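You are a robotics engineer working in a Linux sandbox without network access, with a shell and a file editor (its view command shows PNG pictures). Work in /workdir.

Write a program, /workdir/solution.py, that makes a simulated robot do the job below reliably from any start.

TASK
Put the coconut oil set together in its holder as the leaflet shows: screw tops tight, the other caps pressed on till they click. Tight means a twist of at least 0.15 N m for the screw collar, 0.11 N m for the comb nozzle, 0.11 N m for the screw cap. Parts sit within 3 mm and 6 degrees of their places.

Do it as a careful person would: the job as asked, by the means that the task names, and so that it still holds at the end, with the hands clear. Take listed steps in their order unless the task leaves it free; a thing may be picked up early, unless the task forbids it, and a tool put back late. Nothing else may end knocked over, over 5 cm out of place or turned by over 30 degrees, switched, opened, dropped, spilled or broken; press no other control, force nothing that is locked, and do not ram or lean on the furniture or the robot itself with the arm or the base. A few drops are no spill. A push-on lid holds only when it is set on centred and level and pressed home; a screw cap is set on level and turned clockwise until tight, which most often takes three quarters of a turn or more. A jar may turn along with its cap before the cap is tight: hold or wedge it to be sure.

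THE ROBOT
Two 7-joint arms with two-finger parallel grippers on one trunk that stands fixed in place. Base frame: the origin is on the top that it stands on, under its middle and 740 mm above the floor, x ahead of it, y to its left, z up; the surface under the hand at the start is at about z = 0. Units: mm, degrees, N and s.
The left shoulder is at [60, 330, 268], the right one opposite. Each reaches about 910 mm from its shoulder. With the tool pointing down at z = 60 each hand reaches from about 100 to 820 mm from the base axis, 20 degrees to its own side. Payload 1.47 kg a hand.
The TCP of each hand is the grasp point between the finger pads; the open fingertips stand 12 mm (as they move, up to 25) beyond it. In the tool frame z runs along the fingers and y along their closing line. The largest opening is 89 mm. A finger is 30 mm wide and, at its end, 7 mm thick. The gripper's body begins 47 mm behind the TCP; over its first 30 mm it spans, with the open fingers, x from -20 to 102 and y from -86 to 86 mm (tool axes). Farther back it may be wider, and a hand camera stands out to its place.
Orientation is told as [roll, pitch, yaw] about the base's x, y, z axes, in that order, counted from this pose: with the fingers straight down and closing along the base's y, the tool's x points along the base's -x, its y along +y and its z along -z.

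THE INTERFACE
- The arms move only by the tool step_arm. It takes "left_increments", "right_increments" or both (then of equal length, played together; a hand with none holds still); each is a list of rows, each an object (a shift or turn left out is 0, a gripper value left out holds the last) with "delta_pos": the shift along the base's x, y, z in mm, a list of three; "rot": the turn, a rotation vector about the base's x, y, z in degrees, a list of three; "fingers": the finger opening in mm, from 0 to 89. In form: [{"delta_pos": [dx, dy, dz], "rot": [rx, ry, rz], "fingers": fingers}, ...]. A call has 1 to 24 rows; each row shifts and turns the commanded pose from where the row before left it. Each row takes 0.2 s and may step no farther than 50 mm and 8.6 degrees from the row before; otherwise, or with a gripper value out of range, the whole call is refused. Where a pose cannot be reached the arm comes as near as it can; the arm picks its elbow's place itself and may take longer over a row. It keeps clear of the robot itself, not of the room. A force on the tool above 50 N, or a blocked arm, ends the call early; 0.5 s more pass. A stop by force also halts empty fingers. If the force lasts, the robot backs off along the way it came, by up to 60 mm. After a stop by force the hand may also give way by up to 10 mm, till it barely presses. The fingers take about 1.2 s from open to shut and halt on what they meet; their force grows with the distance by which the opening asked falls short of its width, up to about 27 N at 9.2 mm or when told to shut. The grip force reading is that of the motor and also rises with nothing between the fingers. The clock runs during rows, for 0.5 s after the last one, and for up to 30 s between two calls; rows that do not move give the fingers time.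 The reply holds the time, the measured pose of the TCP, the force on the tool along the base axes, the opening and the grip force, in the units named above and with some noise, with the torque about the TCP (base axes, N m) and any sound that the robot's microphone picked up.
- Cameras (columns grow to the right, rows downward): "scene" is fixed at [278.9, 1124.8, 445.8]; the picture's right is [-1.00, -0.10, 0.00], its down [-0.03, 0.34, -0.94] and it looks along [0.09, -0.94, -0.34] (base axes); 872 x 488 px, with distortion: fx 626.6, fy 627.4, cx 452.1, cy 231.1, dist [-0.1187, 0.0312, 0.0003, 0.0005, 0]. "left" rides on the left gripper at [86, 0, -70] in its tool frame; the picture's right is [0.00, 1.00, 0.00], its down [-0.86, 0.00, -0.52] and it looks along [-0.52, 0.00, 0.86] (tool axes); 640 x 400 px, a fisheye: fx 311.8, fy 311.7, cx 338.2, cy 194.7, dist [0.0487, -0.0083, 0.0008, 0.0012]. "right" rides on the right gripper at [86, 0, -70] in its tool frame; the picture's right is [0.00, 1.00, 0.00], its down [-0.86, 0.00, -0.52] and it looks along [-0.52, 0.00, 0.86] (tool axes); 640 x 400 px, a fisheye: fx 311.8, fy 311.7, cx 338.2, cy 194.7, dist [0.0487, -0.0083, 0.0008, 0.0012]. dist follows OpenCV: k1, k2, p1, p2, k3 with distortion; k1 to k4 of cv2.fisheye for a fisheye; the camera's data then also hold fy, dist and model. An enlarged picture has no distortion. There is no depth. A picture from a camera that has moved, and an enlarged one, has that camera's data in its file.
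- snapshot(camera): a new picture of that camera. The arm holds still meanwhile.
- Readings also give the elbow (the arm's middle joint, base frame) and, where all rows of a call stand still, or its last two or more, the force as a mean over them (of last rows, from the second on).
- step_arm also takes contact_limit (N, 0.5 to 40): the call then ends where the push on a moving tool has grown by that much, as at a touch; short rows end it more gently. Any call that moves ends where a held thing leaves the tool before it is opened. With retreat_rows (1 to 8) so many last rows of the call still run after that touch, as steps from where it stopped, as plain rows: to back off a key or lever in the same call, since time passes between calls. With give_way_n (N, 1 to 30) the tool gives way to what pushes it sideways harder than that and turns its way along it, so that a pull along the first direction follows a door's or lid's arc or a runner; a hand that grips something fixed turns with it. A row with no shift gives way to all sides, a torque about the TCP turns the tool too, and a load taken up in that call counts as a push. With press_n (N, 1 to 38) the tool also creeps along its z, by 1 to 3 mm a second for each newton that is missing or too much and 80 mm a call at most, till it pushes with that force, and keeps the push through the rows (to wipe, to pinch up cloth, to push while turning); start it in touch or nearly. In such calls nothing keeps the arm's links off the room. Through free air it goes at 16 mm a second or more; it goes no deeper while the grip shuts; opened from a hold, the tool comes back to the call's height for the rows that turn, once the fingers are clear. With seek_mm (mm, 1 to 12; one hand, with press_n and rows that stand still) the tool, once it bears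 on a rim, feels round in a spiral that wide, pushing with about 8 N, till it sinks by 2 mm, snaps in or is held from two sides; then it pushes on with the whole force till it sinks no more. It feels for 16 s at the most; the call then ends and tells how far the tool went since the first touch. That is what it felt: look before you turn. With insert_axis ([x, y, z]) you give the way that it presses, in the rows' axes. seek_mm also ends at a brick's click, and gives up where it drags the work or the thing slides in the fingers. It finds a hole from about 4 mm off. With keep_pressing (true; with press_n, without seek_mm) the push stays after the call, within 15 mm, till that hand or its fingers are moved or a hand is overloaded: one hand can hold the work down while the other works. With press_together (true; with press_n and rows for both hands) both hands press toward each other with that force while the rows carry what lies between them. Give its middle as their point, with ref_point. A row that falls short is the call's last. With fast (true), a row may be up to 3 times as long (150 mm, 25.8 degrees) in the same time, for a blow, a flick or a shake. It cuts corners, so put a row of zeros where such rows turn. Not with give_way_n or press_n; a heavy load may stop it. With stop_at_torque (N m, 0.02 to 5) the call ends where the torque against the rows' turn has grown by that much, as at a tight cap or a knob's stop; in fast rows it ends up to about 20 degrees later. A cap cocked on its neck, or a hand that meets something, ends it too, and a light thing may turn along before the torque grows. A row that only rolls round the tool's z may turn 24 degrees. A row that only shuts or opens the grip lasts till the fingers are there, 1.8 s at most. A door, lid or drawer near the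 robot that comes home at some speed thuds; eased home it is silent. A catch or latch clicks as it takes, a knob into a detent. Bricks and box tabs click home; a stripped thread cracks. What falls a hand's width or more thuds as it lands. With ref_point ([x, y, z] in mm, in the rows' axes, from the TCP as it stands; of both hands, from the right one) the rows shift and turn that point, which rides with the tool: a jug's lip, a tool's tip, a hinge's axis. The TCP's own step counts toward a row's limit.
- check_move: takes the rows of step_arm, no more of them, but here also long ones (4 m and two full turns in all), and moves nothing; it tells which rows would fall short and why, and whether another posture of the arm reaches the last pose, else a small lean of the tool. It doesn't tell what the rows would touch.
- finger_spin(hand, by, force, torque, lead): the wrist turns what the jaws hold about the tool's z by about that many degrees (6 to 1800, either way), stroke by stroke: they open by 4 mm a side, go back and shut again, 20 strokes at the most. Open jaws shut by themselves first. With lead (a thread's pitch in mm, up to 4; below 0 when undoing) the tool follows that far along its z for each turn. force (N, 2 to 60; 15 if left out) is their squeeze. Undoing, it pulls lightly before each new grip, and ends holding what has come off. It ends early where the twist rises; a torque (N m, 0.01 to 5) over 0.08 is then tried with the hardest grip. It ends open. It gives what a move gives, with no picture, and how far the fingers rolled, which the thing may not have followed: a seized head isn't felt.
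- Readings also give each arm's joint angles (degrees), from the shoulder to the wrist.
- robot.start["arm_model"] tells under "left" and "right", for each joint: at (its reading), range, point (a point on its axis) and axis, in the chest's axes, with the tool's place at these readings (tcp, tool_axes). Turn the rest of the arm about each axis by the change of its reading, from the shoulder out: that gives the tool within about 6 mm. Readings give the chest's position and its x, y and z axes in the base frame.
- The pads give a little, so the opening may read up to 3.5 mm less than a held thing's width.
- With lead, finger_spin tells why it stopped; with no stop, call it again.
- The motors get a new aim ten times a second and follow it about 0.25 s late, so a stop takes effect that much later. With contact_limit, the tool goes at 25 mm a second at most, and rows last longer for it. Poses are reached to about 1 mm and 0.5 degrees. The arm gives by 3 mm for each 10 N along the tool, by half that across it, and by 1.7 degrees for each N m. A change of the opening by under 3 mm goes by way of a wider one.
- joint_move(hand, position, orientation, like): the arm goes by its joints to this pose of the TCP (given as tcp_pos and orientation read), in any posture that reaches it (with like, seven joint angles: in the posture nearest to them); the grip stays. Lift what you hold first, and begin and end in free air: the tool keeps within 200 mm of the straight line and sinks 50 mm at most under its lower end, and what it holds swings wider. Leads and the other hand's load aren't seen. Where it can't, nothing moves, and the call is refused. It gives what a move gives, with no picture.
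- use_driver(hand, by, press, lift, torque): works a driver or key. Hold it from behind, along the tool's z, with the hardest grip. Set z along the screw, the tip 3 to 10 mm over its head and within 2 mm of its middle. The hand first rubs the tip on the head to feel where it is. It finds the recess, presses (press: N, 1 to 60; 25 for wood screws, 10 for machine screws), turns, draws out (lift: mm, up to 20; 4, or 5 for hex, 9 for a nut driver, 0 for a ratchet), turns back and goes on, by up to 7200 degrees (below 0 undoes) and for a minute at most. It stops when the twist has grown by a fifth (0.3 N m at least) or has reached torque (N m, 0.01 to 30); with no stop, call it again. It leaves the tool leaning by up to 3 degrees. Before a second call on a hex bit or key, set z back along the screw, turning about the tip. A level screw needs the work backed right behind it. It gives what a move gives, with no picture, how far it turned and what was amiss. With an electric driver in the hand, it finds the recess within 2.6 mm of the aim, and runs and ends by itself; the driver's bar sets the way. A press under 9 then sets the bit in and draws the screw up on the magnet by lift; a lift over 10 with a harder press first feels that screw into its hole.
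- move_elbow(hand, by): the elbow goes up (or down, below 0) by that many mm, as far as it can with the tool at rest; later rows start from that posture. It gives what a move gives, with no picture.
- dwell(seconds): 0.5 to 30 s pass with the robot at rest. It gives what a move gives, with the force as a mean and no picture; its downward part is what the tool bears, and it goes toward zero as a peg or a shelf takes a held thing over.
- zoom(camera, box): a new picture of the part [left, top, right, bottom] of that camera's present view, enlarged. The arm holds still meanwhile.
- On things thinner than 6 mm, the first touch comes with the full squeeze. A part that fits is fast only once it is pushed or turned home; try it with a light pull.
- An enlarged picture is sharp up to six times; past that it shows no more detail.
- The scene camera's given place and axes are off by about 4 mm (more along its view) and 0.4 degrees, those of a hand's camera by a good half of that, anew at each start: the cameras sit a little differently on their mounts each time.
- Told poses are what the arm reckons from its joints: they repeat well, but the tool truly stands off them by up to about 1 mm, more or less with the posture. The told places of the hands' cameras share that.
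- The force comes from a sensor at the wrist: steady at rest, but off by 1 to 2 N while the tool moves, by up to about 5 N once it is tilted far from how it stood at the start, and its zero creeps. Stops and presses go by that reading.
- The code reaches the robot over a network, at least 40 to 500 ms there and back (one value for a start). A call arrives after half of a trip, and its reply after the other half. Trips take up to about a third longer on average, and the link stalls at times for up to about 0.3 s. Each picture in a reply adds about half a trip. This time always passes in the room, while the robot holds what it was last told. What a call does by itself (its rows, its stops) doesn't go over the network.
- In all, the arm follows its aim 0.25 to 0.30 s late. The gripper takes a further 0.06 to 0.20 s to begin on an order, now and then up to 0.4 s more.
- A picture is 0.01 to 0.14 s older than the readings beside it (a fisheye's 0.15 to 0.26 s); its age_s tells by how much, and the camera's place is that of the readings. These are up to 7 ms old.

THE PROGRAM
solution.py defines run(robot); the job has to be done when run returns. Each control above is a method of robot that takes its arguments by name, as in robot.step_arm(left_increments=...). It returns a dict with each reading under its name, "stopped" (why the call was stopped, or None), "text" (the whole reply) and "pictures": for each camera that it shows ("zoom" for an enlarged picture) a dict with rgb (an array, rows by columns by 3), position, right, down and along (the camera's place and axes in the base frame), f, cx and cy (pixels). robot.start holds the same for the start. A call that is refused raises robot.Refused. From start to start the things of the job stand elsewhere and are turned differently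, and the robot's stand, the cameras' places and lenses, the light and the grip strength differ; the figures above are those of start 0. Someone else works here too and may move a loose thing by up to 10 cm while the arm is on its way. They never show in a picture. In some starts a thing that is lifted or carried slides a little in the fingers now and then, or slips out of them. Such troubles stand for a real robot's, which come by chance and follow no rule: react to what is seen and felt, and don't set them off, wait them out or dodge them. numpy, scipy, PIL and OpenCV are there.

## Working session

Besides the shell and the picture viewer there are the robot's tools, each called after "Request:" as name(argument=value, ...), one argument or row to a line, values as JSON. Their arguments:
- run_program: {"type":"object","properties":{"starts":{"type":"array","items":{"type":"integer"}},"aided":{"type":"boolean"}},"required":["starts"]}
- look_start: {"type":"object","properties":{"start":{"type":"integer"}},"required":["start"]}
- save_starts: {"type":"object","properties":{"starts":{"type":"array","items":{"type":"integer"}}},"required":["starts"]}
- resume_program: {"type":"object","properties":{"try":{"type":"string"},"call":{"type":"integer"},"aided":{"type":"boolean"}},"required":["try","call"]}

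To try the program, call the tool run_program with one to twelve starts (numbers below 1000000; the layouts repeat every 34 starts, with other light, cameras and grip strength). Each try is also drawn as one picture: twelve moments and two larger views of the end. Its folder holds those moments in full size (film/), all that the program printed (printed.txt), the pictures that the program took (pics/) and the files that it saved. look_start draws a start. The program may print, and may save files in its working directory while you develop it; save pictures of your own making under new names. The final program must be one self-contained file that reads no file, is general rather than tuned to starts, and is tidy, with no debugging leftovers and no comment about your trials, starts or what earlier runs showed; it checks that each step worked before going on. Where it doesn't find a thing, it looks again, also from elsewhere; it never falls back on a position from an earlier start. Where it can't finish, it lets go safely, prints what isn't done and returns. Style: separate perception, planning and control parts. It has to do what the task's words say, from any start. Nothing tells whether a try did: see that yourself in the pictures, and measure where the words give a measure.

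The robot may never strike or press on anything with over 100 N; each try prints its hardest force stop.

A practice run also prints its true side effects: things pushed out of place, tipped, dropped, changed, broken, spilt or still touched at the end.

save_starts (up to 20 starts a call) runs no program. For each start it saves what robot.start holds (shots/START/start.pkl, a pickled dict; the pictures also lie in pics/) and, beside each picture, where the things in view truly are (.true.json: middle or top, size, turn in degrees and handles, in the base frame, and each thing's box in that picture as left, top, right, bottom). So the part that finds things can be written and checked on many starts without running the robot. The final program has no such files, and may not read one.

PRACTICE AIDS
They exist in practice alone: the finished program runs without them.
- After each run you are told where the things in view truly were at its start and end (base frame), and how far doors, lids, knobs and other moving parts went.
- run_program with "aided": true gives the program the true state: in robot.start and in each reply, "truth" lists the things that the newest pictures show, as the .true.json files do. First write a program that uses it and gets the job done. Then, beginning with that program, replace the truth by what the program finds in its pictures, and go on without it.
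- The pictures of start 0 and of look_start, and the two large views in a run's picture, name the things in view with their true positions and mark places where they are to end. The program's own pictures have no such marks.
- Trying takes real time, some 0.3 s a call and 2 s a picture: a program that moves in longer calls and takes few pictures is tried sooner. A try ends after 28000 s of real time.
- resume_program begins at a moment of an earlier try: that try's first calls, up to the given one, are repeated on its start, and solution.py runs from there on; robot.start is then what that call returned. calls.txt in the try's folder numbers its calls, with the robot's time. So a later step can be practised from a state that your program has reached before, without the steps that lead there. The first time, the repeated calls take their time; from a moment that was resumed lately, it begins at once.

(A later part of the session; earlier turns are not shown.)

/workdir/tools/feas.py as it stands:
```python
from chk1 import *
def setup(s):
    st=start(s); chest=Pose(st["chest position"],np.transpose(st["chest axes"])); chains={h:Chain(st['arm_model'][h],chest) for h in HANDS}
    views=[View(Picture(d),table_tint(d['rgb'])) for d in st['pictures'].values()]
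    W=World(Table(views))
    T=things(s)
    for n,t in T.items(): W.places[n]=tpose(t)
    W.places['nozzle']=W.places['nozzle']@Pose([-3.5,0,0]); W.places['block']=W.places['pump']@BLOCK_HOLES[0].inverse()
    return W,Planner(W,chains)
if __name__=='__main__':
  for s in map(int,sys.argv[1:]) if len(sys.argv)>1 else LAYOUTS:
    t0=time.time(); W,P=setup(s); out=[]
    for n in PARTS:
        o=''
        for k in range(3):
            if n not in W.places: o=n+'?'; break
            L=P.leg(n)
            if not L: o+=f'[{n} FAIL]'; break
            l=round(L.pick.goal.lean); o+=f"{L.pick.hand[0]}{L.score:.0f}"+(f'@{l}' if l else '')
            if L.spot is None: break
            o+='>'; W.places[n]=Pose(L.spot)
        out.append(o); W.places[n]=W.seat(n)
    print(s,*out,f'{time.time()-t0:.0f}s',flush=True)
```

```bash
cd /workdir && cat src/36_fitting.py src/40_survey.py src/42_closeups.py
```

```text
# ======================================================================================
# Perception: fitting a shape to the edges in pictures
# ======================================================================================

class Fit:
    """A pose found in pictures, and the share of the shape's edges that they bear out."""

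    def __init__(self, pose, support=0.0, count=0):
        self.pose, self.support, self.count = pose, support, count


class Fitter:
    """Fits one shape; `views` pairs each picture with the (shape, pose) of what may cover it.

    A change of pose has six numbers: a shift in mm and a turn in degrees about the shape's middle,
    both in `axes`. `slack` tells how large each of them may be; 0 fixes it.
    """

    def __init__(self, shape, views, axes=np.eye(3)):
        self.shape, self.views, self.axes = shape, views, axes

    def changed(self, pose, change):
        return pose.turned(self.axes @ change[3:], pose @ self.shape.middle).shifted(self.axes @ change[:3])

    def edges(self, pose, count):
        """For each view: the picture, the points on the edges, their pixels and the normals there."""
        for picture, covers in self.views:
            points, along = self.shape.outline(pose, picture, covers, count)
            if len(points):
                pixels = picture.project(pose @ points)
                tangent = unit(picture.project(pose @ (points + 0.1 * along)) - pixels)
                yield picture, pose @ points, pixels, tangent[:, ::-1] * [1, -1]

    def search(self, pose, slack, step, keep=3):
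        """The best few poses on a grid whose steps move the shape by about `step` mm."""
        middle = pose @ self.shape.middle
        arm = np.linalg.norm(self.shape.corners - self.shape.middle, axis=1).mean()
        steps = np.r_[[step] * 3, [np.degrees(step / arm)] * 3]
        grid = np.stack(np.meshgrid(*[np.arange(-n, n + 1) * s for n, s in zip(np.round(slack / steps), steps)],
                                    indexing="ij"), -1)
        changes = grid.reshape(-1, 6)
        rotations = turn(changes[:, 3:] @ self.axes.T).astype(np.float32)
        centres = (middle + changes[:, :3] @ self.axes.T).astype(np.float32)
        score = np.zeros(len(changes))
        for picture, points, _, normals in self.edges(pose, 130):
            blur = step * picture.focus[0] / np.linalg.norm(middle - picture.pose.p)
            moved = (points - middle).astype(np.float32) @ rotations.transpose(0, 2, 1) + centres[:, None]
            score += picture.edginess(picture.project(moved), normals, blur).sum(1)
        score = score.reshape(grid.shape[:-1])
        peaks = np.flatnonzero(score == ndimage.maximum_filter(score, 3))
        return [self.changed(pose, changes[i]) for i in peaks[np.argsort(-score.ravel()[peaks])][:keep]]

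    def refine(self, pose, slack, reach, prior=None):
        """Draws the shape onto the edges that lie within about `reach` mm."""
        free, prior = np.asarray(slack) > 0, prior or pose
        weights = 1 / np.asarray(slack, float)[free]
        support = count = 0
        for share in (1, 1, 0.6, 0.4, 0.25, 0.15, 0.1):
            middle = pose @ self.shape.middle
            spent = np.r_[(middle - prior @ self.shape.middle) @ self.axes, turn_vector(pose.R @ prior.R.T) @ self.axes]
            rows, misses, support, count = [np.diag(weights)], [-spent[free] * weights], 0, 0
            for picture, points, pixels, normals in self.edges(pose, 300):
                scale = picture.focus[0] / np.linalg.norm(middle - picture.pose.p)
                width = max(share * reach * scale, 1.2)
                offsets, strength = picture.edges_near(pixels, normals, width)
                pull = np.stack([((picture.project(points + 0.05 * axis) - pixels) * normals).sum(1) / 0.05
                                 for axis in self.axes.T], 1)
                J = np.c_[pull, np.radians(np.cross((points - middle) @ self.axes, pull))][:, free]
                trust = np.sqrt(strength) / (1 + (offsets / width) ** 2) / (2 * width)
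                rows.append(J * trust[:, None])
                misses.append(offsets * trust)
                support += (strength * np.exp(-(offsets / max(0.2 * scale, 1.2)) ** 2 / 2)).sum()
                count += len(points)
            change = np.zeros(6)
            change[free] = np.linalg.lstsq(np.vstack(rows), np.concatenate(misses), rcond=None)[0]
            pose = self.changed(pose, change)
        return Fit(pose, support / max(count, 1), count)

    def find(self, pose, span, step, slack=None, keep=3):
        """Searches within `span` of the pose and refines what it finds."""
        span = np.array(span, float)
        slack = span if slack is None else np.array(slack, float)
        fits = [self.refine(found, slack, 1.2 * step, pose) for found in self.search(pose, span, step, keep)]
        return max(fits, key=lambda fit: fit.support)


# ======================================================================================
# Perception: finding things on the table by their colours
# ======================================================================================

CELL = 4.0
WIDEST_ANGLE = 56.0


def large_parts(mask, least):
    labels = ndimage.label(mask)[0]
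    return (np.bincount(labels.ravel()) > least)[labels] & (labels > 0)


class Table:
    """The rectangle of the table top, with a grid of cells on it."""

    def __init__(self, views):
        plane = np.stack(np.meshgrid(np.arange(-800, 1400, 8.0), np.arange(-1300, 1300, 8.0), [0], indexing="ij"), -1)[:, :, 0]
        seen = plane[large_parts(sum(view.sample(view.bare_table(), plane) for view in views) > 0, 500)]
        if len(seen) < 2000:
            raise Trouble("the table is not in sight")
        angles = np.arange(-45, 45, 0.5)
        yaw = min(angles, key=lambda a: np.prod(np.ptp(np.percentile(seen[::3] @ turn(UP * a), [0.3, 99.7], 0), axis=0)[:2]))
        low, high = np.percentile(seen @ turn(UP * yaw), [0.05, 99.95], 0)
        self.pose, self.half = Pose.upright(turn(UP * yaw) @ (low + high) / 2, yaw), (high - low)[:2] / 2
        along = [np.arange(-half, half, CELL) for half in self.half]
        self.cells = self.pose @ np.stack(np.meshgrid(*along, [0], indexing="ij"), -1)[:, :, 0]

    def walls(self):
        """Nothing is known to be free beyond the edges that lie ahead of the robot."""
        edges = [(sign * self.pose.R[:, k], self.half[k]) for k in (0, 1) for sign in (-1, 1)]
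        return [Wall(normal, normal @ self.pose.p + half - 20) for normal, half in edges if normal[0] > 0.5]

    def margin(self, points):
        """How far inside the table's edges the points lie."""
        return (self.half - np.abs((self.pose.inverse() @ points)[..., :2])).min(-1)

    def shadow(self, eye, outlines, z, stride=1):
        """Which cells, raised to the height z, are hidden from the eye by solids with these outlines."""
        mask = np.zeros(self.cells[::stride, ::stride].shape[:2], np.uint8)
        for points in outlines:
            points = points[points[:, 2] < eye[2] - 10]
            if len(points) > 2 and points[:, 2].max() > z:
                cast = eye + (points - eye) * ((eye[2] - z) / (eye[2] - np.maximum(points[:, 2:], z)))
                index = ((self.pose.inverse() @ cast)[:, :2] + self.half) / (CELL * stride)
                cv2.fillConvexPoly(mask, cv2.convexHull(np.round(index[:, ::-1]).astype(np.int32)), 1)
        return mask > 0


def sharpness(picture, points):
    """Pixels to the millimetre at these points; 0 where they are not in the picture."""
    sight = points - picture.pose.p
    distance = np.linalg.norm(sight, axis=-1)
    ahead = sight @ picture.pose.R[:, 2] > distance * np.cos(np.radians(WIDEST_ANGLE))
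    return picture.focus[0] / distance * (ahead & picture.inside(picture.project(points), 3))


class View:
    """A wide picture with its colours taken relative to the table's, and the outlines of the robot at that time."""

    def __init__(self, picture, tint, robot=(), trust=1.0):
        self.picture, self.robot, self.trust = picture, robot, trust
        self.tints = (tints(picture.rgb) - tint).astype(np.float16)
        self.layers = {}

    def sample(self, image, points):
        return cv2.remap(image, self.picture.project(points).astype(np.float32), None, cv2.INTER_LINEAR)

    def bare_table(self):
        """The large areas of the table's colour."""
        smooth = cv2.blur(self.tints.astype(np.float32), (3, 3))
        mask = cv2.morphologyEx((likeness(smooth, "table") > 0.5).astype(np.uint8), cv2.MORPH_OPEN, np.ones((5, 5)))
        return large_parts(mask, 0.015 * mask.size).astype(np.uint8)

    def layer(self, table, z):
        """The tints seen at the table's cells raised to the height z, and how much each of them counts."""
        if z not in self.layers:
            eye, points = self.picture.pose.p, table.cells + UP * z
            behind = eye + (points - eye) * eye[2] / (eye[2] - z)
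            weight = self.trust * sharpness(self.picture, points) ** 2 * np.where(table.margin(behind) > 10, 1, 0.1)
            weight[ndimage.binary_dilation(table.shadow(eye, self.robot, z), iterations=3)] = 0
            self.layers[z] = np.dstack([self.sample(self.tints.astype(np.float32), points), weight]).astype(np.float16)
        layer = self.layers[z].astype(np.float32)
        return layer[..., :3], layer[..., 3]


def disc(radius):
    return lambda x, y: np.hypot(x, y) - radius


def slab(x_half, y_from, y_to):
    return lambda x, y: np.maximum(np.abs(x) - x_half, np.maximum(y_from - y, y - y_to))


class Template(NamedTuple):
    """A thing's colour, and its cross sections as (height, distance from the section's rim)."""

    colour: str
    sections: tuple
    yaws: range = range(1)


TEMPLATES = {
    "leaflet": Template("pale", ((8, slab(210, -96, -40)), (60, slab(210, -67, -30)), (130, slab(210, -27, 4))), range(0, 360, 5)),
    "holder": Template("pale", ((8, slab(125, -40, 40)), (28, slab(125, -40, 40))), range(0, 180, 6)),
    "block": Template("wood", ((28, slab(50, -20, 20)), (60, slab(50, -20, 20))), range(0, 180, 12)),
    "brown": Template("brown", ((8, disc(21)), (28, disc(21)))),
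    "white": Template("pale", ((8, disc(18)), (28, disc(18)), (60, disc(18)))),
    "blue": Template("blue", ((8, disc(14)),)),
    "nozzle": Template("green", ((8, disc(12)),)),
    "hood": Template("orange", ((8, disc(12)), (28, disc(12)))),
    "collar": Template("gold", ((8, disc(12)),)),
    "tip": Template("red", ((8, disc(6)),)),
    "button": Template("dark", ((8, disc(8)),)),
    "roller": Template("pale", ((8, disc(7)),)),
    "cap": Template("pale", ((28, disc(10)),)),
    "pump": Template("pale", ((8, disc(7)),)),
}


def kernel(section, yaw):
    """Weights that average over a section, less half the average over a ring round it."""
    x, y = np.meshgrid(*[np.arange(-62, 63) * CELL] * 2, indexing="ij")
    c, s = level(yaw)[:2]
    distance = section(c * x + s * y, c * y - s * x)
    inside, ring = distance <= -1, (distance > 5) & (distance < 15)
    cut = 62 - int(np.maximum(np.abs(x), np.abs(y))[ring].max() / CELL)
    return (inside / inside.sum() - 0.5 * ring / ring.sum())[cut:125 - cut, cut:125 - cut].astype(np.float32)


class Survey:
    """What some wide views together tell of the things on the table."""

    def __init__(self, table, views=()):
        self.table, self.views = table, list(views)

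    def weights(self, z, known):
        """For each view the tints at the height z, and their weights where no known thing is in the way."""
        for view in self.views:
            seen, weight = view.layer(self.table, z)
            hidden = ndimage.binary_dilation(self.table.shadow(view.picture.pose.p, known, z), iterations=1)
            yield seen, weight * ~hidden

    def evidence(self, z, colour, known):
        """Positive where the views agree on the colour at the height z, negative where they see the table."""
        votes, total = 0.0, 0.02
        for seen, weight in self.weights(z, known):
            match, bare = likeness(seen, colour), likeness(seen, "table")
            votes, total = votes + weight * (match - bare), total + weight * (match + bare + 0.3)
        return votes / total

    def candidates(self, name, known, most=4):
        """The likeliest poses of a thing with their scores, best first."""
        template = TEMPLATES[name]
        layers = [(self.evidence(z, template.colour, known), section) for z, section in template.sections]
        best, best_yaw = np.full(layers[0][0].shape, -np.inf, np.float32), np.zeros(layers[0][0].shape)
        for yaw in template.yaws:
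            score = sum(cv2.filter2D(layer, -1, kernel(section, yaw), borderType=cv2.BORDER_CONSTANT)
                        for layer, section in layers) / len(layers)
            best_yaw[score > best] = yaw
            best = np.maximum(best, score)
        best[self.table.margin(self.table.cells) < 20] = -1
        peaks = np.argwhere(best == ndimage.maximum_filter(best, 9))
        peaks = sorted(map(tuple, peaks), key=lambda peak: -best[peak])[:most]
        return [(float(best[peak]), Pose.upright(self.table.cells[peak], self.table.pose.yaw + best_yaw[peak])) for peak in peaks]


# ======================================================================================
# Perception: telling and measuring things in enlarged pictures
# ======================================================================================

LEAST_SUPPORT = 0.42
TRACKED = 0.33
SURE = 0.55
LEAST_COLOUR = 0.2
YAW_PERIODS = {"holder": 360, "block": 180, "brown": 90, "white": 90, "blue": 90}
LYING_TILTS = {"pump": (97.9, 72.2), "nozzle": (96.0,)}
STANDS_ON_ITS_HEAD = ("cap", "collar", "tip", "button", "hood")


def is_upright(pose):
    return pose.tilt < 20


def is_inverted(pose):
    return pose.tilt > 160


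def is_lying(pose):
    return not (is_upright(pose) or is_inverted(pose))


def lying_attitudes(name):
    """The ways in which a part may lie with its top towards x; the nozzle's comb then lies to one side."""
    return [turn([0, tilt, 0]) @ turn(UP * roll) for tilt in LYING_TILTS.get(name, (90,))
            for roll in ((-109, 109) if name == "nozzle" else (0,))]


def on_table(name, middle, attitude):
    """The pose of a thing that rests on the table in this attitude."""
    pose = Pose(middle - attitude @ SHAPES[name].middle, attitude)
    return pose.shifted(-UP * (pose @ SHAPES[name].corners)[:, 2].min())


class CloseUp:
    """An enlarged picture from a hand's camera; shifts are reckoned in the level axes of that hand."""

    def __init__(self, picture, tint, tool, opening):
        self.picture, self.tint, self.tool = picture, tint, tool
        self.hand = hand_covers(tool, opening)
        self.axes = turn(UP * heading(np.cross(tool.R[:, 1], -UP)))

    def in_view(self, covers):
        """The hand, and those of the covers that may be in the picture."""
        spans = [self.picture.project(pose @ shape.corners[::3]) for shape, pose in covers]
        size = self.picture.width, self.picture.height
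        return self.hand + [cover for cover, span in zip(covers, spans) if (span.max(0) > -30).all() and (span.min(0) - 30 < size).all()]

    def fitter(self, name, covers, axes=None):
        return Fitter(SHAPES[name], [(self.picture, self.in_view(covers))], self.axes if axes is None else axes)

    def colour_at(self, points, colour):
        pixels = self.picture.project(points).astype(np.float32)[None]
        patch = cv2.remap(cv2.blur(self.picture.rgb, (3, 3)), pixels, None, cv2.INTER_LINEAR, borderMode=cv2.BORDER_REPLICATE)
        return likeness(log_tints(patch[0]) - self.tint, colour)

    def colour_share(self, name, pose, covers):
        """How much of a thing's inside, as seen, has its colour."""
        rim = SHAPES[name].outline(pose, self.picture, self.in_view(covers), 120)[0]
        if not len(rim):
            return 0.0
        core = np.outer(np.clip(rim[:, 2], 3, SHAPES[name].height - 3), UP)
        return float(self.colour_at(pose @ (0.6 * rim + 0.4 * core), TEMPLATES[name].colour).mean())

    def bears_out(self, name, fit, covers):
        """The bottles are told by their size, and the mirror-like cap has no colour; the rest need theirs."""
        return (fit.support > (LEAST_SUPPORT if name in PARTS else SURE) and fit.count > 60
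                and (name in (*POCKETS, "cap") or self.colour_share(name, fit.pose, covers) > LEAST_COLOUR))

    def comb_turned(self, pose):
        """The nozzle's pose, turned about its axis to where its teeth are seen: against the ground, or as stripes."""
        picture, eye = self.picture, self.picture.pose.p
        stem = Shape(SHAPES["nozzle"].pieces[:3])
        teeth = np.array([(x, 0, z) for x in np.linspace(6.5, 22, 9) for z in np.linspace(26, 55, 16)])
        stripes = np.array([cv2.dilate(edges, np.ones((5, 5))) for edges in picture.directed_edges])

        def evidence(turned):
            points = turned @ teeth
            pixels = picture.project(points)
            along, upward = (picture.project(points + axis) - pixels for axis in (turned.R[:, 0], turned.R[:, 2]))
            area = np.abs(along[:, 0] * upward[:, 1] - along[:, 1] * upward[:, 0]) / np.square(along).sum(1).max() + 0.1
            seen = picture.inside(pixels) & ~np.any([shape.hides(place, points, eye, 0.3) for shape, place in self.hand + [(stem, pose)]], 0)
            column, row = np.round(pixels * seen[:, None]).astype(int).T
            striped = stripes[np.round(heading(along) / 22.5 + 4).astype(int) % 8, row, column]
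            free = ~stem.hides(pose, eye + 1.5 * (points - eye), eye, 0.5)
            cue = self.colour_at(points, "green") * np.where(free, 0.6 + 0.4 * striped, striped) - 0.3
            return (seen * np.sqrt(area) * cue * np.linalg.norm(along, axis=1) * np.where(teeth[:, 0] < 21, 1, -1)).sum()

        return max((pose @ Pose.upright((0, 0, 0), yaw) for yaw in range(0, 360, 4)), key=evidence)

    def track(self, name, pose, covers, reach, turn_by=0.0):
        """The fit of a thing that stands or lies within `reach` mm and `turn_by` degrees of this pose."""
        turn_by = turn_by if name in YAW_PERIODS or is_lying(pose) else 0.0
        step = max(0.6, reach / 9, np.ptp(SHAPES[name].corners) / 150)
        fitter, span = self.fitter(name, covers), (reach, reach, 0, 0, 0, turn_by)
        fit = fitter.find(pose, span, step)
        if name == "nozzle" and fit.support > LEAST_SUPPORT / 2:
            fit = fitter.refine(self.comb_turned(fit.pose), span, step)
        return fit

    def in_hand(self, name, pose):
        """The fit of a held part that has not tilted in the fingers; it is taken to have slid only if that fits far better."""
        fitter, square = self.fitter(name, []), name in POCKETS
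        kept = fitter.find(pose, (3, 1, 0, 0, 0, 0), 0.6, (3, 1, 0, 0, 0, square))
        sunk = fitter.find(pose, (4, 0, 4.2, 0, 0, 0), 0.6, (4, 1, 4, 0, 0, square))
        return sunk if sunk.support > kept.support + (0.0 if square else 0.1) else kept

    def slid(self, name, pose):
        """The fit of a held part that may have slid or tilted between the fingers."""
        return self.fitter(name, []).find(pose, (8, 0, 10, 0, 20, 0), 1.0, (6, 1, 8, 1, 15, name in POCKETS))

    def seated(self, name, seat, covers):
        """The fit of a part that stands on its seat or somewhat higher."""
        return self.fitter(name, covers).find(seat, (1.2, 1.2, 8, 0, 0, 0), 0.6, (1, 1, 8, 0, 0, name in POCKETS))

    def identify(self, name, guess, covers, fallen=False):
        """The pose of the thing if it stands near the guess, or has `fallen` there; else None."""
        if name in ("holder", "block"):
            fits = [self.track(name, guess @ Pose.upright((0, 0, 0), yaw), covers, 16, 8) for yaw in range(0, YAW_PERIODS[name], 180)]
        else:
            fits = [self.track(name, Pose.upright(guess.p, yaw), covers, 14, 15) for yaw in range(0, YAW_PERIODS.get(name, 1), 30)]
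        if fallen:
            attitudes = [turn(UP * yaw) @ lying for lying in lying_attitudes(name) for yaw in range(0, 360, 30)]
            attitudes += [turn([0, 180, 0])] * (name in STANDS_ON_ITS_HEAD)
            fits += [self.track(name, on_table(name, guess.p, attitude), covers, 10 + SHAPES[name].height / 3, 15) for attitude in attitudes]
        fit = max(fits, key=lambda fit: fit.support)
        poses = [fit.pose]
        if is_lying(fit.pose):
            free = self.fitter(name, covers).refine(fit.pose, (3, 3, 3, 8, 8, 8), 2).pose
            poses.append(on_table(name, free @ SHAPES[name].middle, free.R))
        fit = max([fit] + [self.track(name, pose, covers, 14, 8) for pose in poses], key=lambda fit: fit.support)
        return fit.pose if self.bears_out(name, fit, covers) else None
```

```bash
cd /workdir && cat tools/lying.py tools/dbg.py tools/sum.sh tools/lg.sh
```

```text
"""offline: every part lying / inverted at random spots -> legs"""
from feas import *
rng=np.random.default_rng(int(sys.argv[1]))
for s in map(int,sys.argv[2:]):
    W,P=setup(s); out=[]
    for n in PARTS:
        if n not in W.places: W.places[n]=W.seat(n); continue
        a,b=W.places[n].p,W.seat(n).p
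        for _ in range(50):
            spot=a+(b-a)*rng.uniform()+np.r_[rng.normal(0,30,2),0]; spot[2]=0
            att=lying_attitudes(n)+[turn([0,180,0])]*(n in STANDS_ON_ITS_HEAD and rng.uniform()<.5)
            pose=on_table(n,spot,turn(UP*rng.uniform(0,360))@att[rng.integers(len(att))])
            if min(so.distance(pose@SHAPES[n].corners).min() for so in W.solids([n])+P.stand)>-1: break
        W.places[n]=pose; o=n[:3]+('^' if is_inverted(pose) else '')+':'
        for k in range(7):
            L=P.leg(n) or P.clearing(n)
            if not L:
                pose=W.places[n]; mid=pose@SHAPES[n].middle
                D={m:min(pc.solid(p,0).distance(mid) for pc in SHAPES[m].pieces) for m,p in W.places.items() if m!=n}; D['stand']=min(so.distance(mid) for so in P.stand)
                o+='FAIL['+','.join(f'{m[:4]}{D[m]:.0f}' for m in sorted(D,key=D.get)[:2])+f' pick{int(any(P.pick(h,n,pose,*w) for h in HANDS for w in ways_to_pick(pose)))}]'; break
            o+=(L.name[:3] if L.name!=n else '')+f'{round(L.pick.goal.lean)}'
            if L.spot is None: break
            grip=L.pick.goal.inverse()@W.places[L.name]; m=P.set_down(L.pick.hand,L.name,grip,L.spot)
            if not m: o+='NOPUT'; break
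            q=m.goal@grip; h=lowest(L.name,q); o+=f'({h:.0f})>' if h>1.5 else '>'
            W.places[L.name]=q.shifted(-UP*h)
        else: o+='LOOP'
        out+=[o]*('FAIL' in o or 'LOOP' in o or 'NOPUT' in o); W.places[n]=W.seat(n)
    print(s,*out,flush=True)
# ---------------------------------------------------------------- development harness
import pickle as _pk, time as _time, sys as _sys, traceback as _tb, resource as _res
np.set_printoptions(precision=1,suppress=True,linewidth=220)
_log=open('log.txt','w',buffering=1); _print=print
def log(*a): _print(*a,file=_log)
def print(*a): _print(*a); log('PRINT',*a)
_NAMES={'marble bottle holder':'holder','brown square bottle':'brown','white square bottle':'white','blue square bottle':'blue','pump':'pump','screw collar':'collar','pump button':'button','pump hood':'hood','comb nozzle':'nozzle','tip cap':'tip','roller ball insert':'roller','screw cap':'cap','leaflet':'leaflet'}
class _D: n=0; pics=0; truth={}; world=None; crew=None; data=open('data.pkl','wb'); t0=_time.time()
def _stack(skip=2):
    f=_sys._getframe(skip); out=[]
    while f and f.f_code.co_name!='run' and len(out)<9:
        if not f.f_code.co_name.startswith(('<','_w')) and f.f_code.co_name not in('call','play'): out.append(f.f_code.co_name)
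        f=f.f_back
    return '<'.join(out[:3])
def _truth(tr):
    if isinstance(tr,dict): tr=tr.get('things',tr)
    for t in tr:
        if t['name'] in _NAMES:
            n=_NAMES[t['name']]; o=_D.truth.get(n)
            if o and np.linalg.norm(np.subtract(o['centre'],t['centre']))>4 and not(_D.crew and _D.crew.load and _D.crew.load.name==n): log('   TRUTH moved',n,np.array(o['centre']),'->',np.array(t['centre']),t['foot_top_z'],t['yaw'])
            _D.truth[n]=t
def _tp(n):
    t=_D.truth.get(n)
    if not t: return None
    P=Pose.upright([*t['centre'][:2],t['foot_top_z'][0]],t['yaw'])
    return P@Pose([-3.5,0,0]) if n=='nozzle' else P
_call=Link.call
def _wcall(self,name,**k):
    if _D.n==0 and 'truth' in self.robot.start: _truth(self.robot.start['truth'])
    try: r=_call(self,name,**k)
    except Trouble as t: log('REFUSED',name,t,k if name!='step_arm' else ''); raise
    _D.n+=1
    h=k.get('hand') or k.get('camera') or ('left' if 'left_increments' in k else 'right' if 'right_increments' in k else '')
    s=f"{_D.n} {r.get('time',0):.0f}s {name[:5]} {h[:1]} {_stack()}"
    if name in('step_arm','joint_move'):
        s+=f" p{np.array(r[h+'_tcp_pos'])} o{np.array(r[h+'_orientation'])} F{np.array(r.get(h+'_mean force',r[h+'_ft_force']))} Mz {r[h+'_wrist_torque'][2]:.2f} w {r[h+'_opening']}"
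        if name=='joint_move': s+=f" dq {np.abs(np.array(r[h+'_joint angles'])-k['like']).max():.0f}"
        c=_D.crew
        if c and c.load and c.load.hand==h and PARTS[c.load.name].onto in c.world.places:
            m=(c.arms[h].pose@c.load.grip).p-c.world.seat(c.load.name).p
            if np.abs(m).max()<40: s+=f' miss{m}'
    if r.get('heard'): s+=f" HEARD {r['heard']}"
    if r.get('stopped'): s+=' STOP '+r['stopped'][:150]
    if 'truth' in r: _truth(r['truth'])
    for c,d in r.get('pictures',{}).items():
        _D.pics+=1; s+=f' pic{_D.pics}'
        d={k2:v for k2,v in d.items() if k2!='rgb'}; d.update(n=_D.n,tag=_stack(),cam=h,png=cv2.imencode('.png',r['pictures'][c]['rgb'][...,:3],[cv2.IMWRITE_PNG_COMPRESSION,1])[1],state={k2:v for k2,v in self.state.items() if k2 not in('pictures','text','truth','arm_model')},T=dict(_D.truth))
        c=_D.crew
        if c: d.update(P={n:(v.p,v.R) for n,v in c.world.places.items()},mounts={h2:(e.mount.p,e.mount.R) for h2,e in c.eyes.items()},tints={h2:e.tint for h2,e in c.eyes.items()},load=c.load and (c.load.hand,c.load.name,c.load.grip.p,c.load.grip.R))
        _pk.dump(d,_D.data); _D.data.flush()
    log(s); return r
Link.call=_wcall
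_cinit=Crew.__init__
def _wcinit(self,robot): _cinit(self,robot); _D.crew=self
Crew.__init__=_wcinit
def _name(shape): return next((n for n,v in SHAPES.items() if v is shape),'fingers')
def _err(n,pose,axes):
    t=_tp(n)
    if not t: return ''
    return f' true{(pose.p-t.p)@axes}'+(f' {wrap(pose.yaw-t.yaw,YAW_PERIODS.get(n,360)):.1f}' if n in YAW_PERIODS or n in('nozzle','leaflet') else '')
_find=Fitter.find
def _wfind(self,pose,*a,**k):
    f=_find(self,pose,*a,**k); n=_name(self.shape); st=_stack()
    if 'identify' not in st: log(f'   fit {n} {st} sup {f.support:.2f}/{f.count} d{(f.pose.p-pose.p)@self.axes} r{turn_vector(f.pose.R@pose.R.T)@self.axes}'+_err(n,f.pose,self.axes))
    return f
Fitter.find=_wfind
_bears=CloseUp.bears_out
def _wbears(self,n,fit,covers):
    r=_bears(self,n,fit,covers); log(f'   bears {n} {_stack()} {r} sup {fit.support:.2f}/{fit.count} col {self.colour_share(n,fit.pose,covers):.2f} tilt {fit.pose.tilt:.0f} at{fit.pose.p}'+_err(n,fit.pose,np.eye(3))); return r
CloseUp.bears_out=_wbears
_cand=Survey.candidates
def _wcand(self,n,*a,**k):
    r=_cand(self,n,*a,**k); t=_tp(n if n!='block' else 'pump')
    log(f'   cand {n}',*[f'{s:.2f}'+(f'({np.linalg.norm((P.p-t.p)[:2]):.0f})' if t else str(P.p[:2].round())) for s,P in r]); return r
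Survey.candidates=_wcand
def _wrap_run(run):
    def wrapped(robot):
        try: run(robot)
        except Exception: log(_tb.format_exc()); _print(_tb.format_exc()[-600:])
        log('END calls',_D.n,'pics',_D.pics,'cpu',round(_time.process_time()),'real',round(_time.time()-_D.t0),'MB',_res.getrusage(0).ru_maxrss//1024)
    return wrapped
if 'run' in globals(): run=_wrap_run(run)
#!/bin/bash
awk '/^[0-9]+ /{n=$1} /TRUTH|PRINT|REFUSED|END|thud|crack|STOP|Trace/&&!/_lower|roll</{print n": "$0}' /workdir/runs/$1/log.txt | sed -E 's/ o\[[^]]*\]//; s/ +/ /g; s/\[ /[/g; s/ \]/]/g' | cut -c1-${W:-170}
#!/bin/bash
# lg.sh RUN FROM TO : compact log between two call numbers
awk -v a=$2 -v b=$3 '/^[0-9]+ /{n=$1} n>=a&&n<=b' /workdir/runs/$1/log.txt | grep -v "cand " | sed -E 's/ o\[[^]]*\]//; s/ +/ /g; s/\[ /[/g; s/ \]/]/g; s/step_ //; s/<(__enter__|__exit__|_advance|put_on)//g; s/STOP .*(force on the tool changed|torque grew|left the tool|blocked).*/STOP \1/' | cut -c1-${W:-150}
```

Request:
run_program(
  starts=[23,24,26,28,29,30,31,32],
  aided=true,
)

```text
start 23: the program ran to its end; ended at 983 s after 508 calls; force stops 0; side effects: none; picture: runs/030_start23/film.png
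truly, at the start (base frame, mm): marble bottle holder middle [218.0, 210.0, 16.0], turned -133.0 degrees; brown square bottle middle [337.0, 210.0, 44.0], turned -127.0 degrees; white square bottle middle [440.0, 211.0, 49.0], turned -172.0 degrees; blue square bottle middle [439.0, 520.0, 36.0], turned -114.0 degrees; pump middle [231.0, 40.0, 50.0], turned -135.0 degrees; screw collar middle [410.0, 320.0, 10.0], turned -122.0 degrees; pump button middle [291.0, 160.0, 8.0], turned -118.0 degrees; pump hood middle [393.0, 102.0, 17.0], turned -55.0 degrees; comb nozzle middle [560.0, 269.0, 36.0], turned -128.0 degrees; tip cap middle [492.0, 174.0, 8.0], turned 82.0 degrees; roller ball insert middle [241.0, 112.0, 10.0], turned 54.0 degrees; screw cap middle [387.0, 164.0, 15.0], turned -78.0 degrees; leaflet middle [633.0, 90.0, 133.0], turned -139.0 degrees
truly, at the end (base frame, mm): marble bottle holder middle [218.0, 210.0, 16.0], turned -133.0 degrees; brown square bottle middle [274.0, 269.0, 52.0], turned 137.0 degrees; white square bottle middle [218.0, 210.0, 57.0], turned -43.0 degrees; blue square bottle middle [165.0, 153.0, 44.0], turned 137.0 degrees; screw collar middle [274.0, 269.0, 95.0], turned 77.0 degrees; pump button middle [274.0, 269.0, 122.0], turned 65.0 degrees; pump hood middle [274.0, 269.0, 117.0], turned -152.0 degrees; comb nozzle middle [221.0, 211.0, 131.0], turned 19.0 degrees; tip cap middle [218.0, 210.0, 165.0], turned 1.0 degrees; roller ball insert middle [263.0, 157.0, 7.0], turned 158.0 degrees; screw cap middle [412.0, 149.0, 12.0], turned -125.0 degrees; leaflet middle [633.0, 90.0, 133.0], turned -139.0 degrees
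MISSING {'roller', 'cap'}

start 24: the program ran to its end; ended at 516 s after 214 calls; force stops 0; side effects: none; picture: runs/030_start24/film.png
truly, at the start (base frame, mm): marble bottle holder middle [372.0, -275.0, 16.0], turned 44.0 degrees; brown square bottle middle [473.0, -404.0, 44.0], turned -98.0 degrees; white square bottle middle [296.0, -119.0, 49.0], turned 13.0 degrees; blue square bottle middle [174.0, -293.0, 36.0], turned 29.0 degrees; pump middle [526.0, -335.0, 50.0], turned -45.0 degrees; screw collar middle [289.0, -436.0, 10.0], turned 70.0 degrees; pump button middle [412.0, -418.0, 8.0], turned 132.0 degrees; pump hood middle [360.0, -491.0, 17.0], turned 68.0 degrees; comb nozzle middle [195.0, -103.0, 36.0], turned -78.0 degrees; tip cap middle [142.0, 32.0, 8.0], turned -96.0 degrees; roller ball insert middle [632.0, -443.0, 10.0], turned 129.0 degrees; screw cap middle [575.0, -578.0, 15.0], turned 144.0 degrees; leaflet middle [578.0, -42.0, 133.0], turned -55.0 degrees
truly, at the end (base frame, mm): marble bottle holder middle [372.0, -275.0, 16.0], turned 44.0 degrees; brown square bottle middle [313.0, -332.0, 52.0], turned 44.0 degrees; white square bottle middle [269.0, 15.0, 49.0], turned 60.0 degrees; blue square bottle middle [303.0, -88.0, 36.0], turned -60.0 degrees; pump middle [405.0, -319.0, 7.0], turned -36.0 degrees; screw collar middle [289.0, -436.0, 10.0], turned 70.0 degrees; pump button middle [480.0, -343.0, 8.0], turned -2.0 degrees; pump hood middle [360.0, -491.0, 17.0], turned 68.0 degrees; comb nozzle middle [195.0, -103.0, 36.0], turned -78.0 degrees; tip cap middle [142.0, 32.0, 8.0], turned -96.0 degrees; roller ball insert middle [632.0, -443.0, 10.0], turned 129.0 degrees;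 screw cap middle [575.0, -578.0, 15.0], turned 144.0 degrees; leaflet middle [578.0, -42.0, 133.0], turned -55.0 degrees
MISSING {'collar', 'button', 'tip', 'pump', 'white', 'cap', 'blue', 'roller', 'nozzle', 'hood'}

start 26: the program ran to its end; ended at 739 s after 433 calls; force stops 0; side effects: none; picture: runs/030_start26/film.png
truly, at the start (base frame, mm): marble bottle holder middle [370.0, -229.0, 16.0], turned 128.0 degrees; brown square bottle middle [174.0, -190.0, 44.0], turned -117.0 degrees; white square bottle middle [486.0, -142.0, 49.0], turned -3.0 degrees; blue square bottle middle [179.0, -78.0, 36.0], turned 61.0 degrees; pump middle [526.0, -335.0, 50.0], turned -45.0 degrees; screw collar middle [486.0, -417.0, 10.0], turned -113.0 degrees; pump button middle [442.0, -182.0, 8.0], turned 7.0 degrees; pump hood middle [357.0, -441.0, 17.0], turned -13.0 degrees; comb nozzle middle [176.0, 24.0, 36.0], turned 46.0 degrees; tip cap middle [218.0, -278.0, 8.0], turned 84.0 degrees; roller ball insert middle [656.0, -432.0, 10.0], turned 13.0 degrees; screw cap middle [321.0, -396.0, 15.0], turned 170.0 degrees; leaflet middle [569.0, -16.0, 133.0], turned -43.0 degrees
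truly, at the end (base frame, mm): marble bottle holder middle [370.0, -229.0, 16.0], turned 128.0 degrees; brown square bottle middle [420.0, -294.0, 52.0], turned 38.0 degrees; white square bottle middle [370.0, -229.0, 57.0], turned 37.0 degrees; blue square bottle middle [322.0, -168.0, 44.0], turned 38.0 degrees; pump middle [621.0, -320.0, 7.0], turned 100.0 degrees; screw collar middle [486.0, -417.0, 10.0], turned -113.0 degrees; pump button middle [442.0, -182.0, 8.0], turned 7.0 degrees; pump hood middle [357.0, -441.0, 17.0], turned -13.0 degrees; comb nozzle middle [366.0, -228.0, 131.0], turned 162.0 degrees; tip cap middle [370.0, -229.0, 165.0], turned 129.0 degrees; roller ball insert middle [524.0, -901.0, 9.0], turned -56.0 degrees; screw cap middle [321.0, -396.0, 15.0], turned 170.0 degrees; leaflet middle [569.0, -16.0, 133.0], turned -43.0 degrees
MISSING {'cap', 'button', 'hood', 'pump', 'collar', 'roller'}

start 28: the program ran to its end; ended at 796 s after 415 calls; force stops 0; side effects: none; picture: runs/030_start28/film.png
truly, at the start (base frame, mm): marble bottle holder middle [445.0, -180.0, 16.0], turned -8.0 degrees; brown square bottle middle [370.0, -19.0, 44.0], turned -38.0 degrees; white square bottle middle [327.0, -285.0, 49.0], turned -126.0 degrees; blue square bottle middle [122.0, -125.0, 36.0], turned -167.0 degrees; pump middle [526.0, -335.0, 50.0], turned -45.0 degrees; screw collar middle [595.0, -282.0, 10.0], turned -29.0 degrees; pump button middle [314.0, -387.0, 8.0], turned -79.0 degrees; pump hood middle [736.0, -443.0, 17.0], turned -125.0 degrees; comb nozzle middle [269.0, -37.0, 36.0], turned 163.0 degrees; tip cap middle [78.0, -40.0, 8.0], turned 154.0 degrees; roller ball insert middle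 [412.0, -400.0, 10.0], turned -48.0 degrees; screw cap middle [456.0, -543.0, 15.0], turned 18.0 degrees; leaflet middle [573.0, 5.0, 133.0], turned -46.0 degrees
truly, at the end (base frame, mm): marble bottle holder middle [445.0, -180.0, 16.0], turned -8.0 degrees; brown square bottle middle [364.0, -169.0, 52.0], turned -98.0 degrees; white square bottle middle [445.0, -180.0, 57.0], turned -98.0 degrees; blue square bottle middle [522.0, -191.0, 44.0], turned -100.0 degrees; pump middle [438.0, -421.0, 7.0], turned 91.0 degrees; screw collar middle [595.0, -282.0, 10.0], turned -29.0 degrees; pump button middle [314.0, -387.0, 8.0], turned -79.0 degrees; pump hood middle [736.0, -443.0, 17.0], turned -125.0 degrees; comb nozzle middle [442.0, -178.0, 131.0], turned 141.0 degrees; tip cap middle [445.0, -180.0, 165.0], turned 111.0 degrees; screw cap middle [522.0, -191.0, 83.0], turned -160.0 degrees; leaflet middle [573.0, 5.0, 133.0], turned -46.0 degrees
MISSING {'hood', 'pump', 'collar', 'button'}

start 29: the program ran to its end; ended at 894 s after 482 calls; force stops 0; side effects: none; picture: runs/030_start29/film.png
truly, at the start (base frame, mm): marble bottle holder middle [385.0, 313.0, 16.0], turned -67.0 degrees; brown square bottle middle [499.0, 186.0, 44.0], turned 138.0 degrees; white square bottle middle [276.0, 223.0, 49.0], turned 45.0 degrees; blue square bottle middle [590.0, 239.0, 36.0], turned 123.0 degrees; pump middle [231.0, 40.0, 50.0], turned -135.0 degrees; screw collar middle [411.0, 74.0, 10.0], turned -47.0 degrees; pump button middle [95.0, 69.0, 8.0], turned -78.0 degrees; pump hood middle [273.0, 102.0, 17.0], turned -144.0 degrees; comb nozzle middle [771.0, 340.0, 36.0], turned 123.0 degrees; tip cap middle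 [534.0, 460.0, 8.0], turned -57.0 degrees; roller ball insert middle [312.0, 162.0, 10.0], turned 14.0 degrees; screw cap middle [54.0, 186.0, 15.0], turned -130.0 degrees; leaflet middle [536.0, -6.0, 133.0], turned -133.0 degrees
truly, at the end (base frame, mm): marble bottle holder middle [385.0, 313.0, 16.0], turned -67.0 degrees; brown square bottle middle [354.0, 389.0, 52.0], turned -158.0 degrees; white square bottle middle [385.0, 313.0, 57.0], turned 22.0 degrees; blue square bottle middle [415.0, 241.0, 44.0], turned -69.0 degrees; pump middle [333.0, 85.0, 7.0], turned -151.0 degrees; screw collar middle [411.0, 74.0, 10.0], turned -47.0 degrees; pump button middle [95.0, 69.0, 8.0], turned -78.0 degrees; pump hood middle [273.0, 102.0, 17.0], turned -144.0 degrees; comb nozzle middle [388.0, 311.0, 131.0], turned -39.0 degrees; tip cap middle [408.0, 324.0, 40.0], turned -5.0 degrees; screw cap middle [415.0, 241.0, 83.0], turned 55.0 degrees; leaflet middle [536.0, -6.0, 133.0], turned -133.0 degrees
MISSING {'collar', 'pump', 'button', 'tip', 'hood'}

start 30: the program ran to its end; ended at 1068 s after 621 calls; force stops 0; side effects: oil tip is still touched; picture: runs/030_start30/film.png
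truly, at the start (base frame, mm): marble bottle holder middle [337.0, 248.0, 16.0], turned -137.0 degrees; brown square bottle middle [257.0, 337.0, 44.0], turned -28.0 degrees; white square bottle middle [441.0, 127.0, 49.0], turned 31.0 degrees; blue square bottle middle [253.0, 427.0, 36.0], turned -146.0 degrees; pump middle [231.0, 40.0, 50.0], turned -135.0 degrees; screw collar middle [335.0, 111.0, 10.0], turned 120.0 degrees; pump button middle [170.0, 85.0, 8.0], turned -84.0 degrees; pump hood middle [207.0, 262.0, 17.0], turned -123.0 degrees; comb nozzle middle [526.0, 318.0, 36.0], turned -41.0 degrees; tip cap middle [402.0, 189.0, 8.0], turned -32.0 degrees; roller ball insert middle [23.0, -83.0, 10.0], turned -40.0 degrees; screw cap middle [223.0, 110.0, 15.0], turned -165.0 degrees; leaflet middle [540.0, 4.0, 133.0], turned -133.0 degrees
truly, at the end (base frame, mm): marble bottle holder middle [337.0, 248.0, 16.0], turned -137.0 degrees; brown square bottle middle [398.0, 303.0, 52.0], turned -137.0 degrees; white square bottle middle [337.0, 248.0, 57.0], turned 42.0 degrees; blue square bottle middle [280.0, 196.0, 44.0], turned 42.0 degrees; pump middle [299.0, 114.0, 7.0], turned -14.0 degrees; screw collar middle [335.0, 113.0, 10.0], turned 120.0 degrees; pump button middle [170.0, 85.0, 8.0], turned -84.0 degrees; pump hood middle [207.0, 262.0, 17.0], turned -123.0 degrees; comb nozzle middle [334.0, 249.0, 131.0], turned 160.0 degrees; tip cap middle [510.0, 483.0, 246.0], turned 126.0 degrees; screw cap middle [223.0, 110.0, 15.0], turned -165.0 degrees
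ne 2132, in set_down
    with self._hovering(move) as arm:
         ~~~~~~~~~~~~~~^^^^^^
    return next(self.gen)
  File "solution.py", line 2156, in _hovering
    self.crew.travel(move.hand, move.postures)
    ~~~~~~~~~~~~~~~~^^^^^^^^^^^^^^^^^^^^^^^^^^
  File "solution.py", line 2576, in _wtravel
    return _travel(self,hand,postures)
  File "solution.py", line 1975, in travel
    raise Blocked(f"the {hand} arm finds no way")
<run_path>.Blocked: the left arm finds no way

start 31: the program ran to its end; ended at 661 s after 341 calls; force stops 0; side effects: none; picture: runs/030_start31/film.png
truly, at the start (base frame, mm): marble bottle holder middle [357.0, -205.0, 16.0], turned -48.0 degrees; brown square bottle middle [199.0, -83.0, 44.0], turned 101.0 degrees; white square bottle middle [204.0, -185.0, 49.0], turned 133.0 degrees; blue square bottle middle [327.0, 73.0, 36.0], turned 158.0 degrees; pump middle [526.0, -335.0, 50.0], turned -45.0 degrees; screw collar middle [670.0, -476.0, 10.0], turned 22.0 degrees; pump button middle [468.0, -201.0, 8.0], turned -52.0 degrees; pump hood middle [217.0, -300.0, 17.0], turned -11.0 degrees; comb nozzle middle [375.0, -70.0, 36.0], turned 82.0 degrees; tip cap middle [92.0, -83.0, 8.0], turned -1.0 degrees; roller ball insert middle [369.0, -485.0, 10.0], turned -17.0 degrees; screw cap middle [470.0, -392.0, 15.0], turned -58.0 degrees; leaflet middle [582.0, -61.0, 133.0], turned -45.0 degrees
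truly, at the end (base frame, mm): marble bottle holder middle [356.0, -205.0, 16.0], turned -48.0 degrees; brown square bottle middle [302.0, -144.0, 52.0], turned 132.0 degrees; white square bottle middle [357.0, -205.0, 57.0], turned 132.0 degrees; blue square bottle middle [408.0, -263.0, 44.0], turned -49.0 degrees; pump middle [439.0, -208.0, 7.0], turned 104.0 degrees; screw collar middle [670.0, -476.0, 10.0], turned 22.0 degrees; pump button middle [544.0, -236.0, 8.0], turned -48.0 degrees; pump hood middle [217.0, -300.0, 17.0], turned -11.0 degrees; comb nozzle middle [354.0, -134.0, 35.0], turned 137.0 degrees; tip cap middle [92.0, -83.0, 8.0], turned -1.0 degrees; roller ball insert middle [408.0, -263.0, 84.0], turned 25.0 degrees; screw cap middle [473.0, -336.0, 12.0], turned -14.0 degrees; leaflet middle [582.0, -61.0, 133.0], turned -45.0 degrees
MISSING {'hood', 'pump', 'tip', 'button', 'nozzle', 'collar', 'cap'}

start 32: the program ran to its end; ended at 887 s after 474 calls; force stops 0; side effects: none; picture: runs/030_start32/film.png
truly, at the start (base frame, mm): marble bottle holder middle [350.0, -299.0, 16.0], turned -122.0 degrees; brown square bottle middle [273.0, -214.0, 44.0], turned -82.0 degrees; white square bottle middle [85.0, -124.0, 49.0], turned -131.0 degrees; blue square bottle middle [86.0, 85.0, 36.0], turned -101.0 degrees; pump middle [526.0, -335.0, 50.0], turned -45.0 degrees; screw collar middle [691.0, -508.0, 10.0], turned 118.0 degrees; pump button middle [471.0, -180.0, 8.0], turned 52.0 degrees; pump hood middle [549.0, -641.0, 17.0], turned -144.0 degrees; comb nozzle middle [203.0, -181.0, 36.0], turned -12.0 degrees; tip cap middle [310.0, -154.0, 8.0], turned -55.0 degrees; roller ball insert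 middle [563.0, -283.0, 10.0], turned 15.0 degrees; screw cap middle [313.0, -95.0, 15.0], turned -30.0 degrees; leaflet middle [616.0, -112.0, 133.0], turned -44.0 degrees
truly, at the end (base frame, mm): marble bottle holder middle [350.0, -299.0, 16.0], turned -122.0 degrees; brown square bottle middle [394.0, -229.0, 52.0], turned -32.0 degrees; white square bottle middle [350.0, -299.0, 57.0], turned -123.0 degrees; blue square bottle middle [309.0, -364.0, 44.0], turned -33.0 degrees; pump middle [526.0, -336.0, 50.0], turned -56.0 degrees; screw collar middle [691.0, -508.0, 10.0], turned 118.0 degrees; pump button middle [408.0, -171.0, 8.0], turned 45.0 degrees; pump hood middle [549.0, -641.0, 17.0], turned -144.0 degrees; comb nozzle middle [351.0, -295.0, 131.0], turned 85.0 degrees; tip cap middle [350.0, -299.0, 165.0], turned -27.0 degrees; roller ball insert middle [309.0, -364.0, 84.0], turned 147.0 degrees; screw cap middle [290.0, -120.0, 12.0], turned -17.0 degrees; leaflet middle [616.0, -112.0, 133.0], turned -44.0 degrees
MISSING {'button', 'cap', 'hood', 'collar', 'pump'}
```

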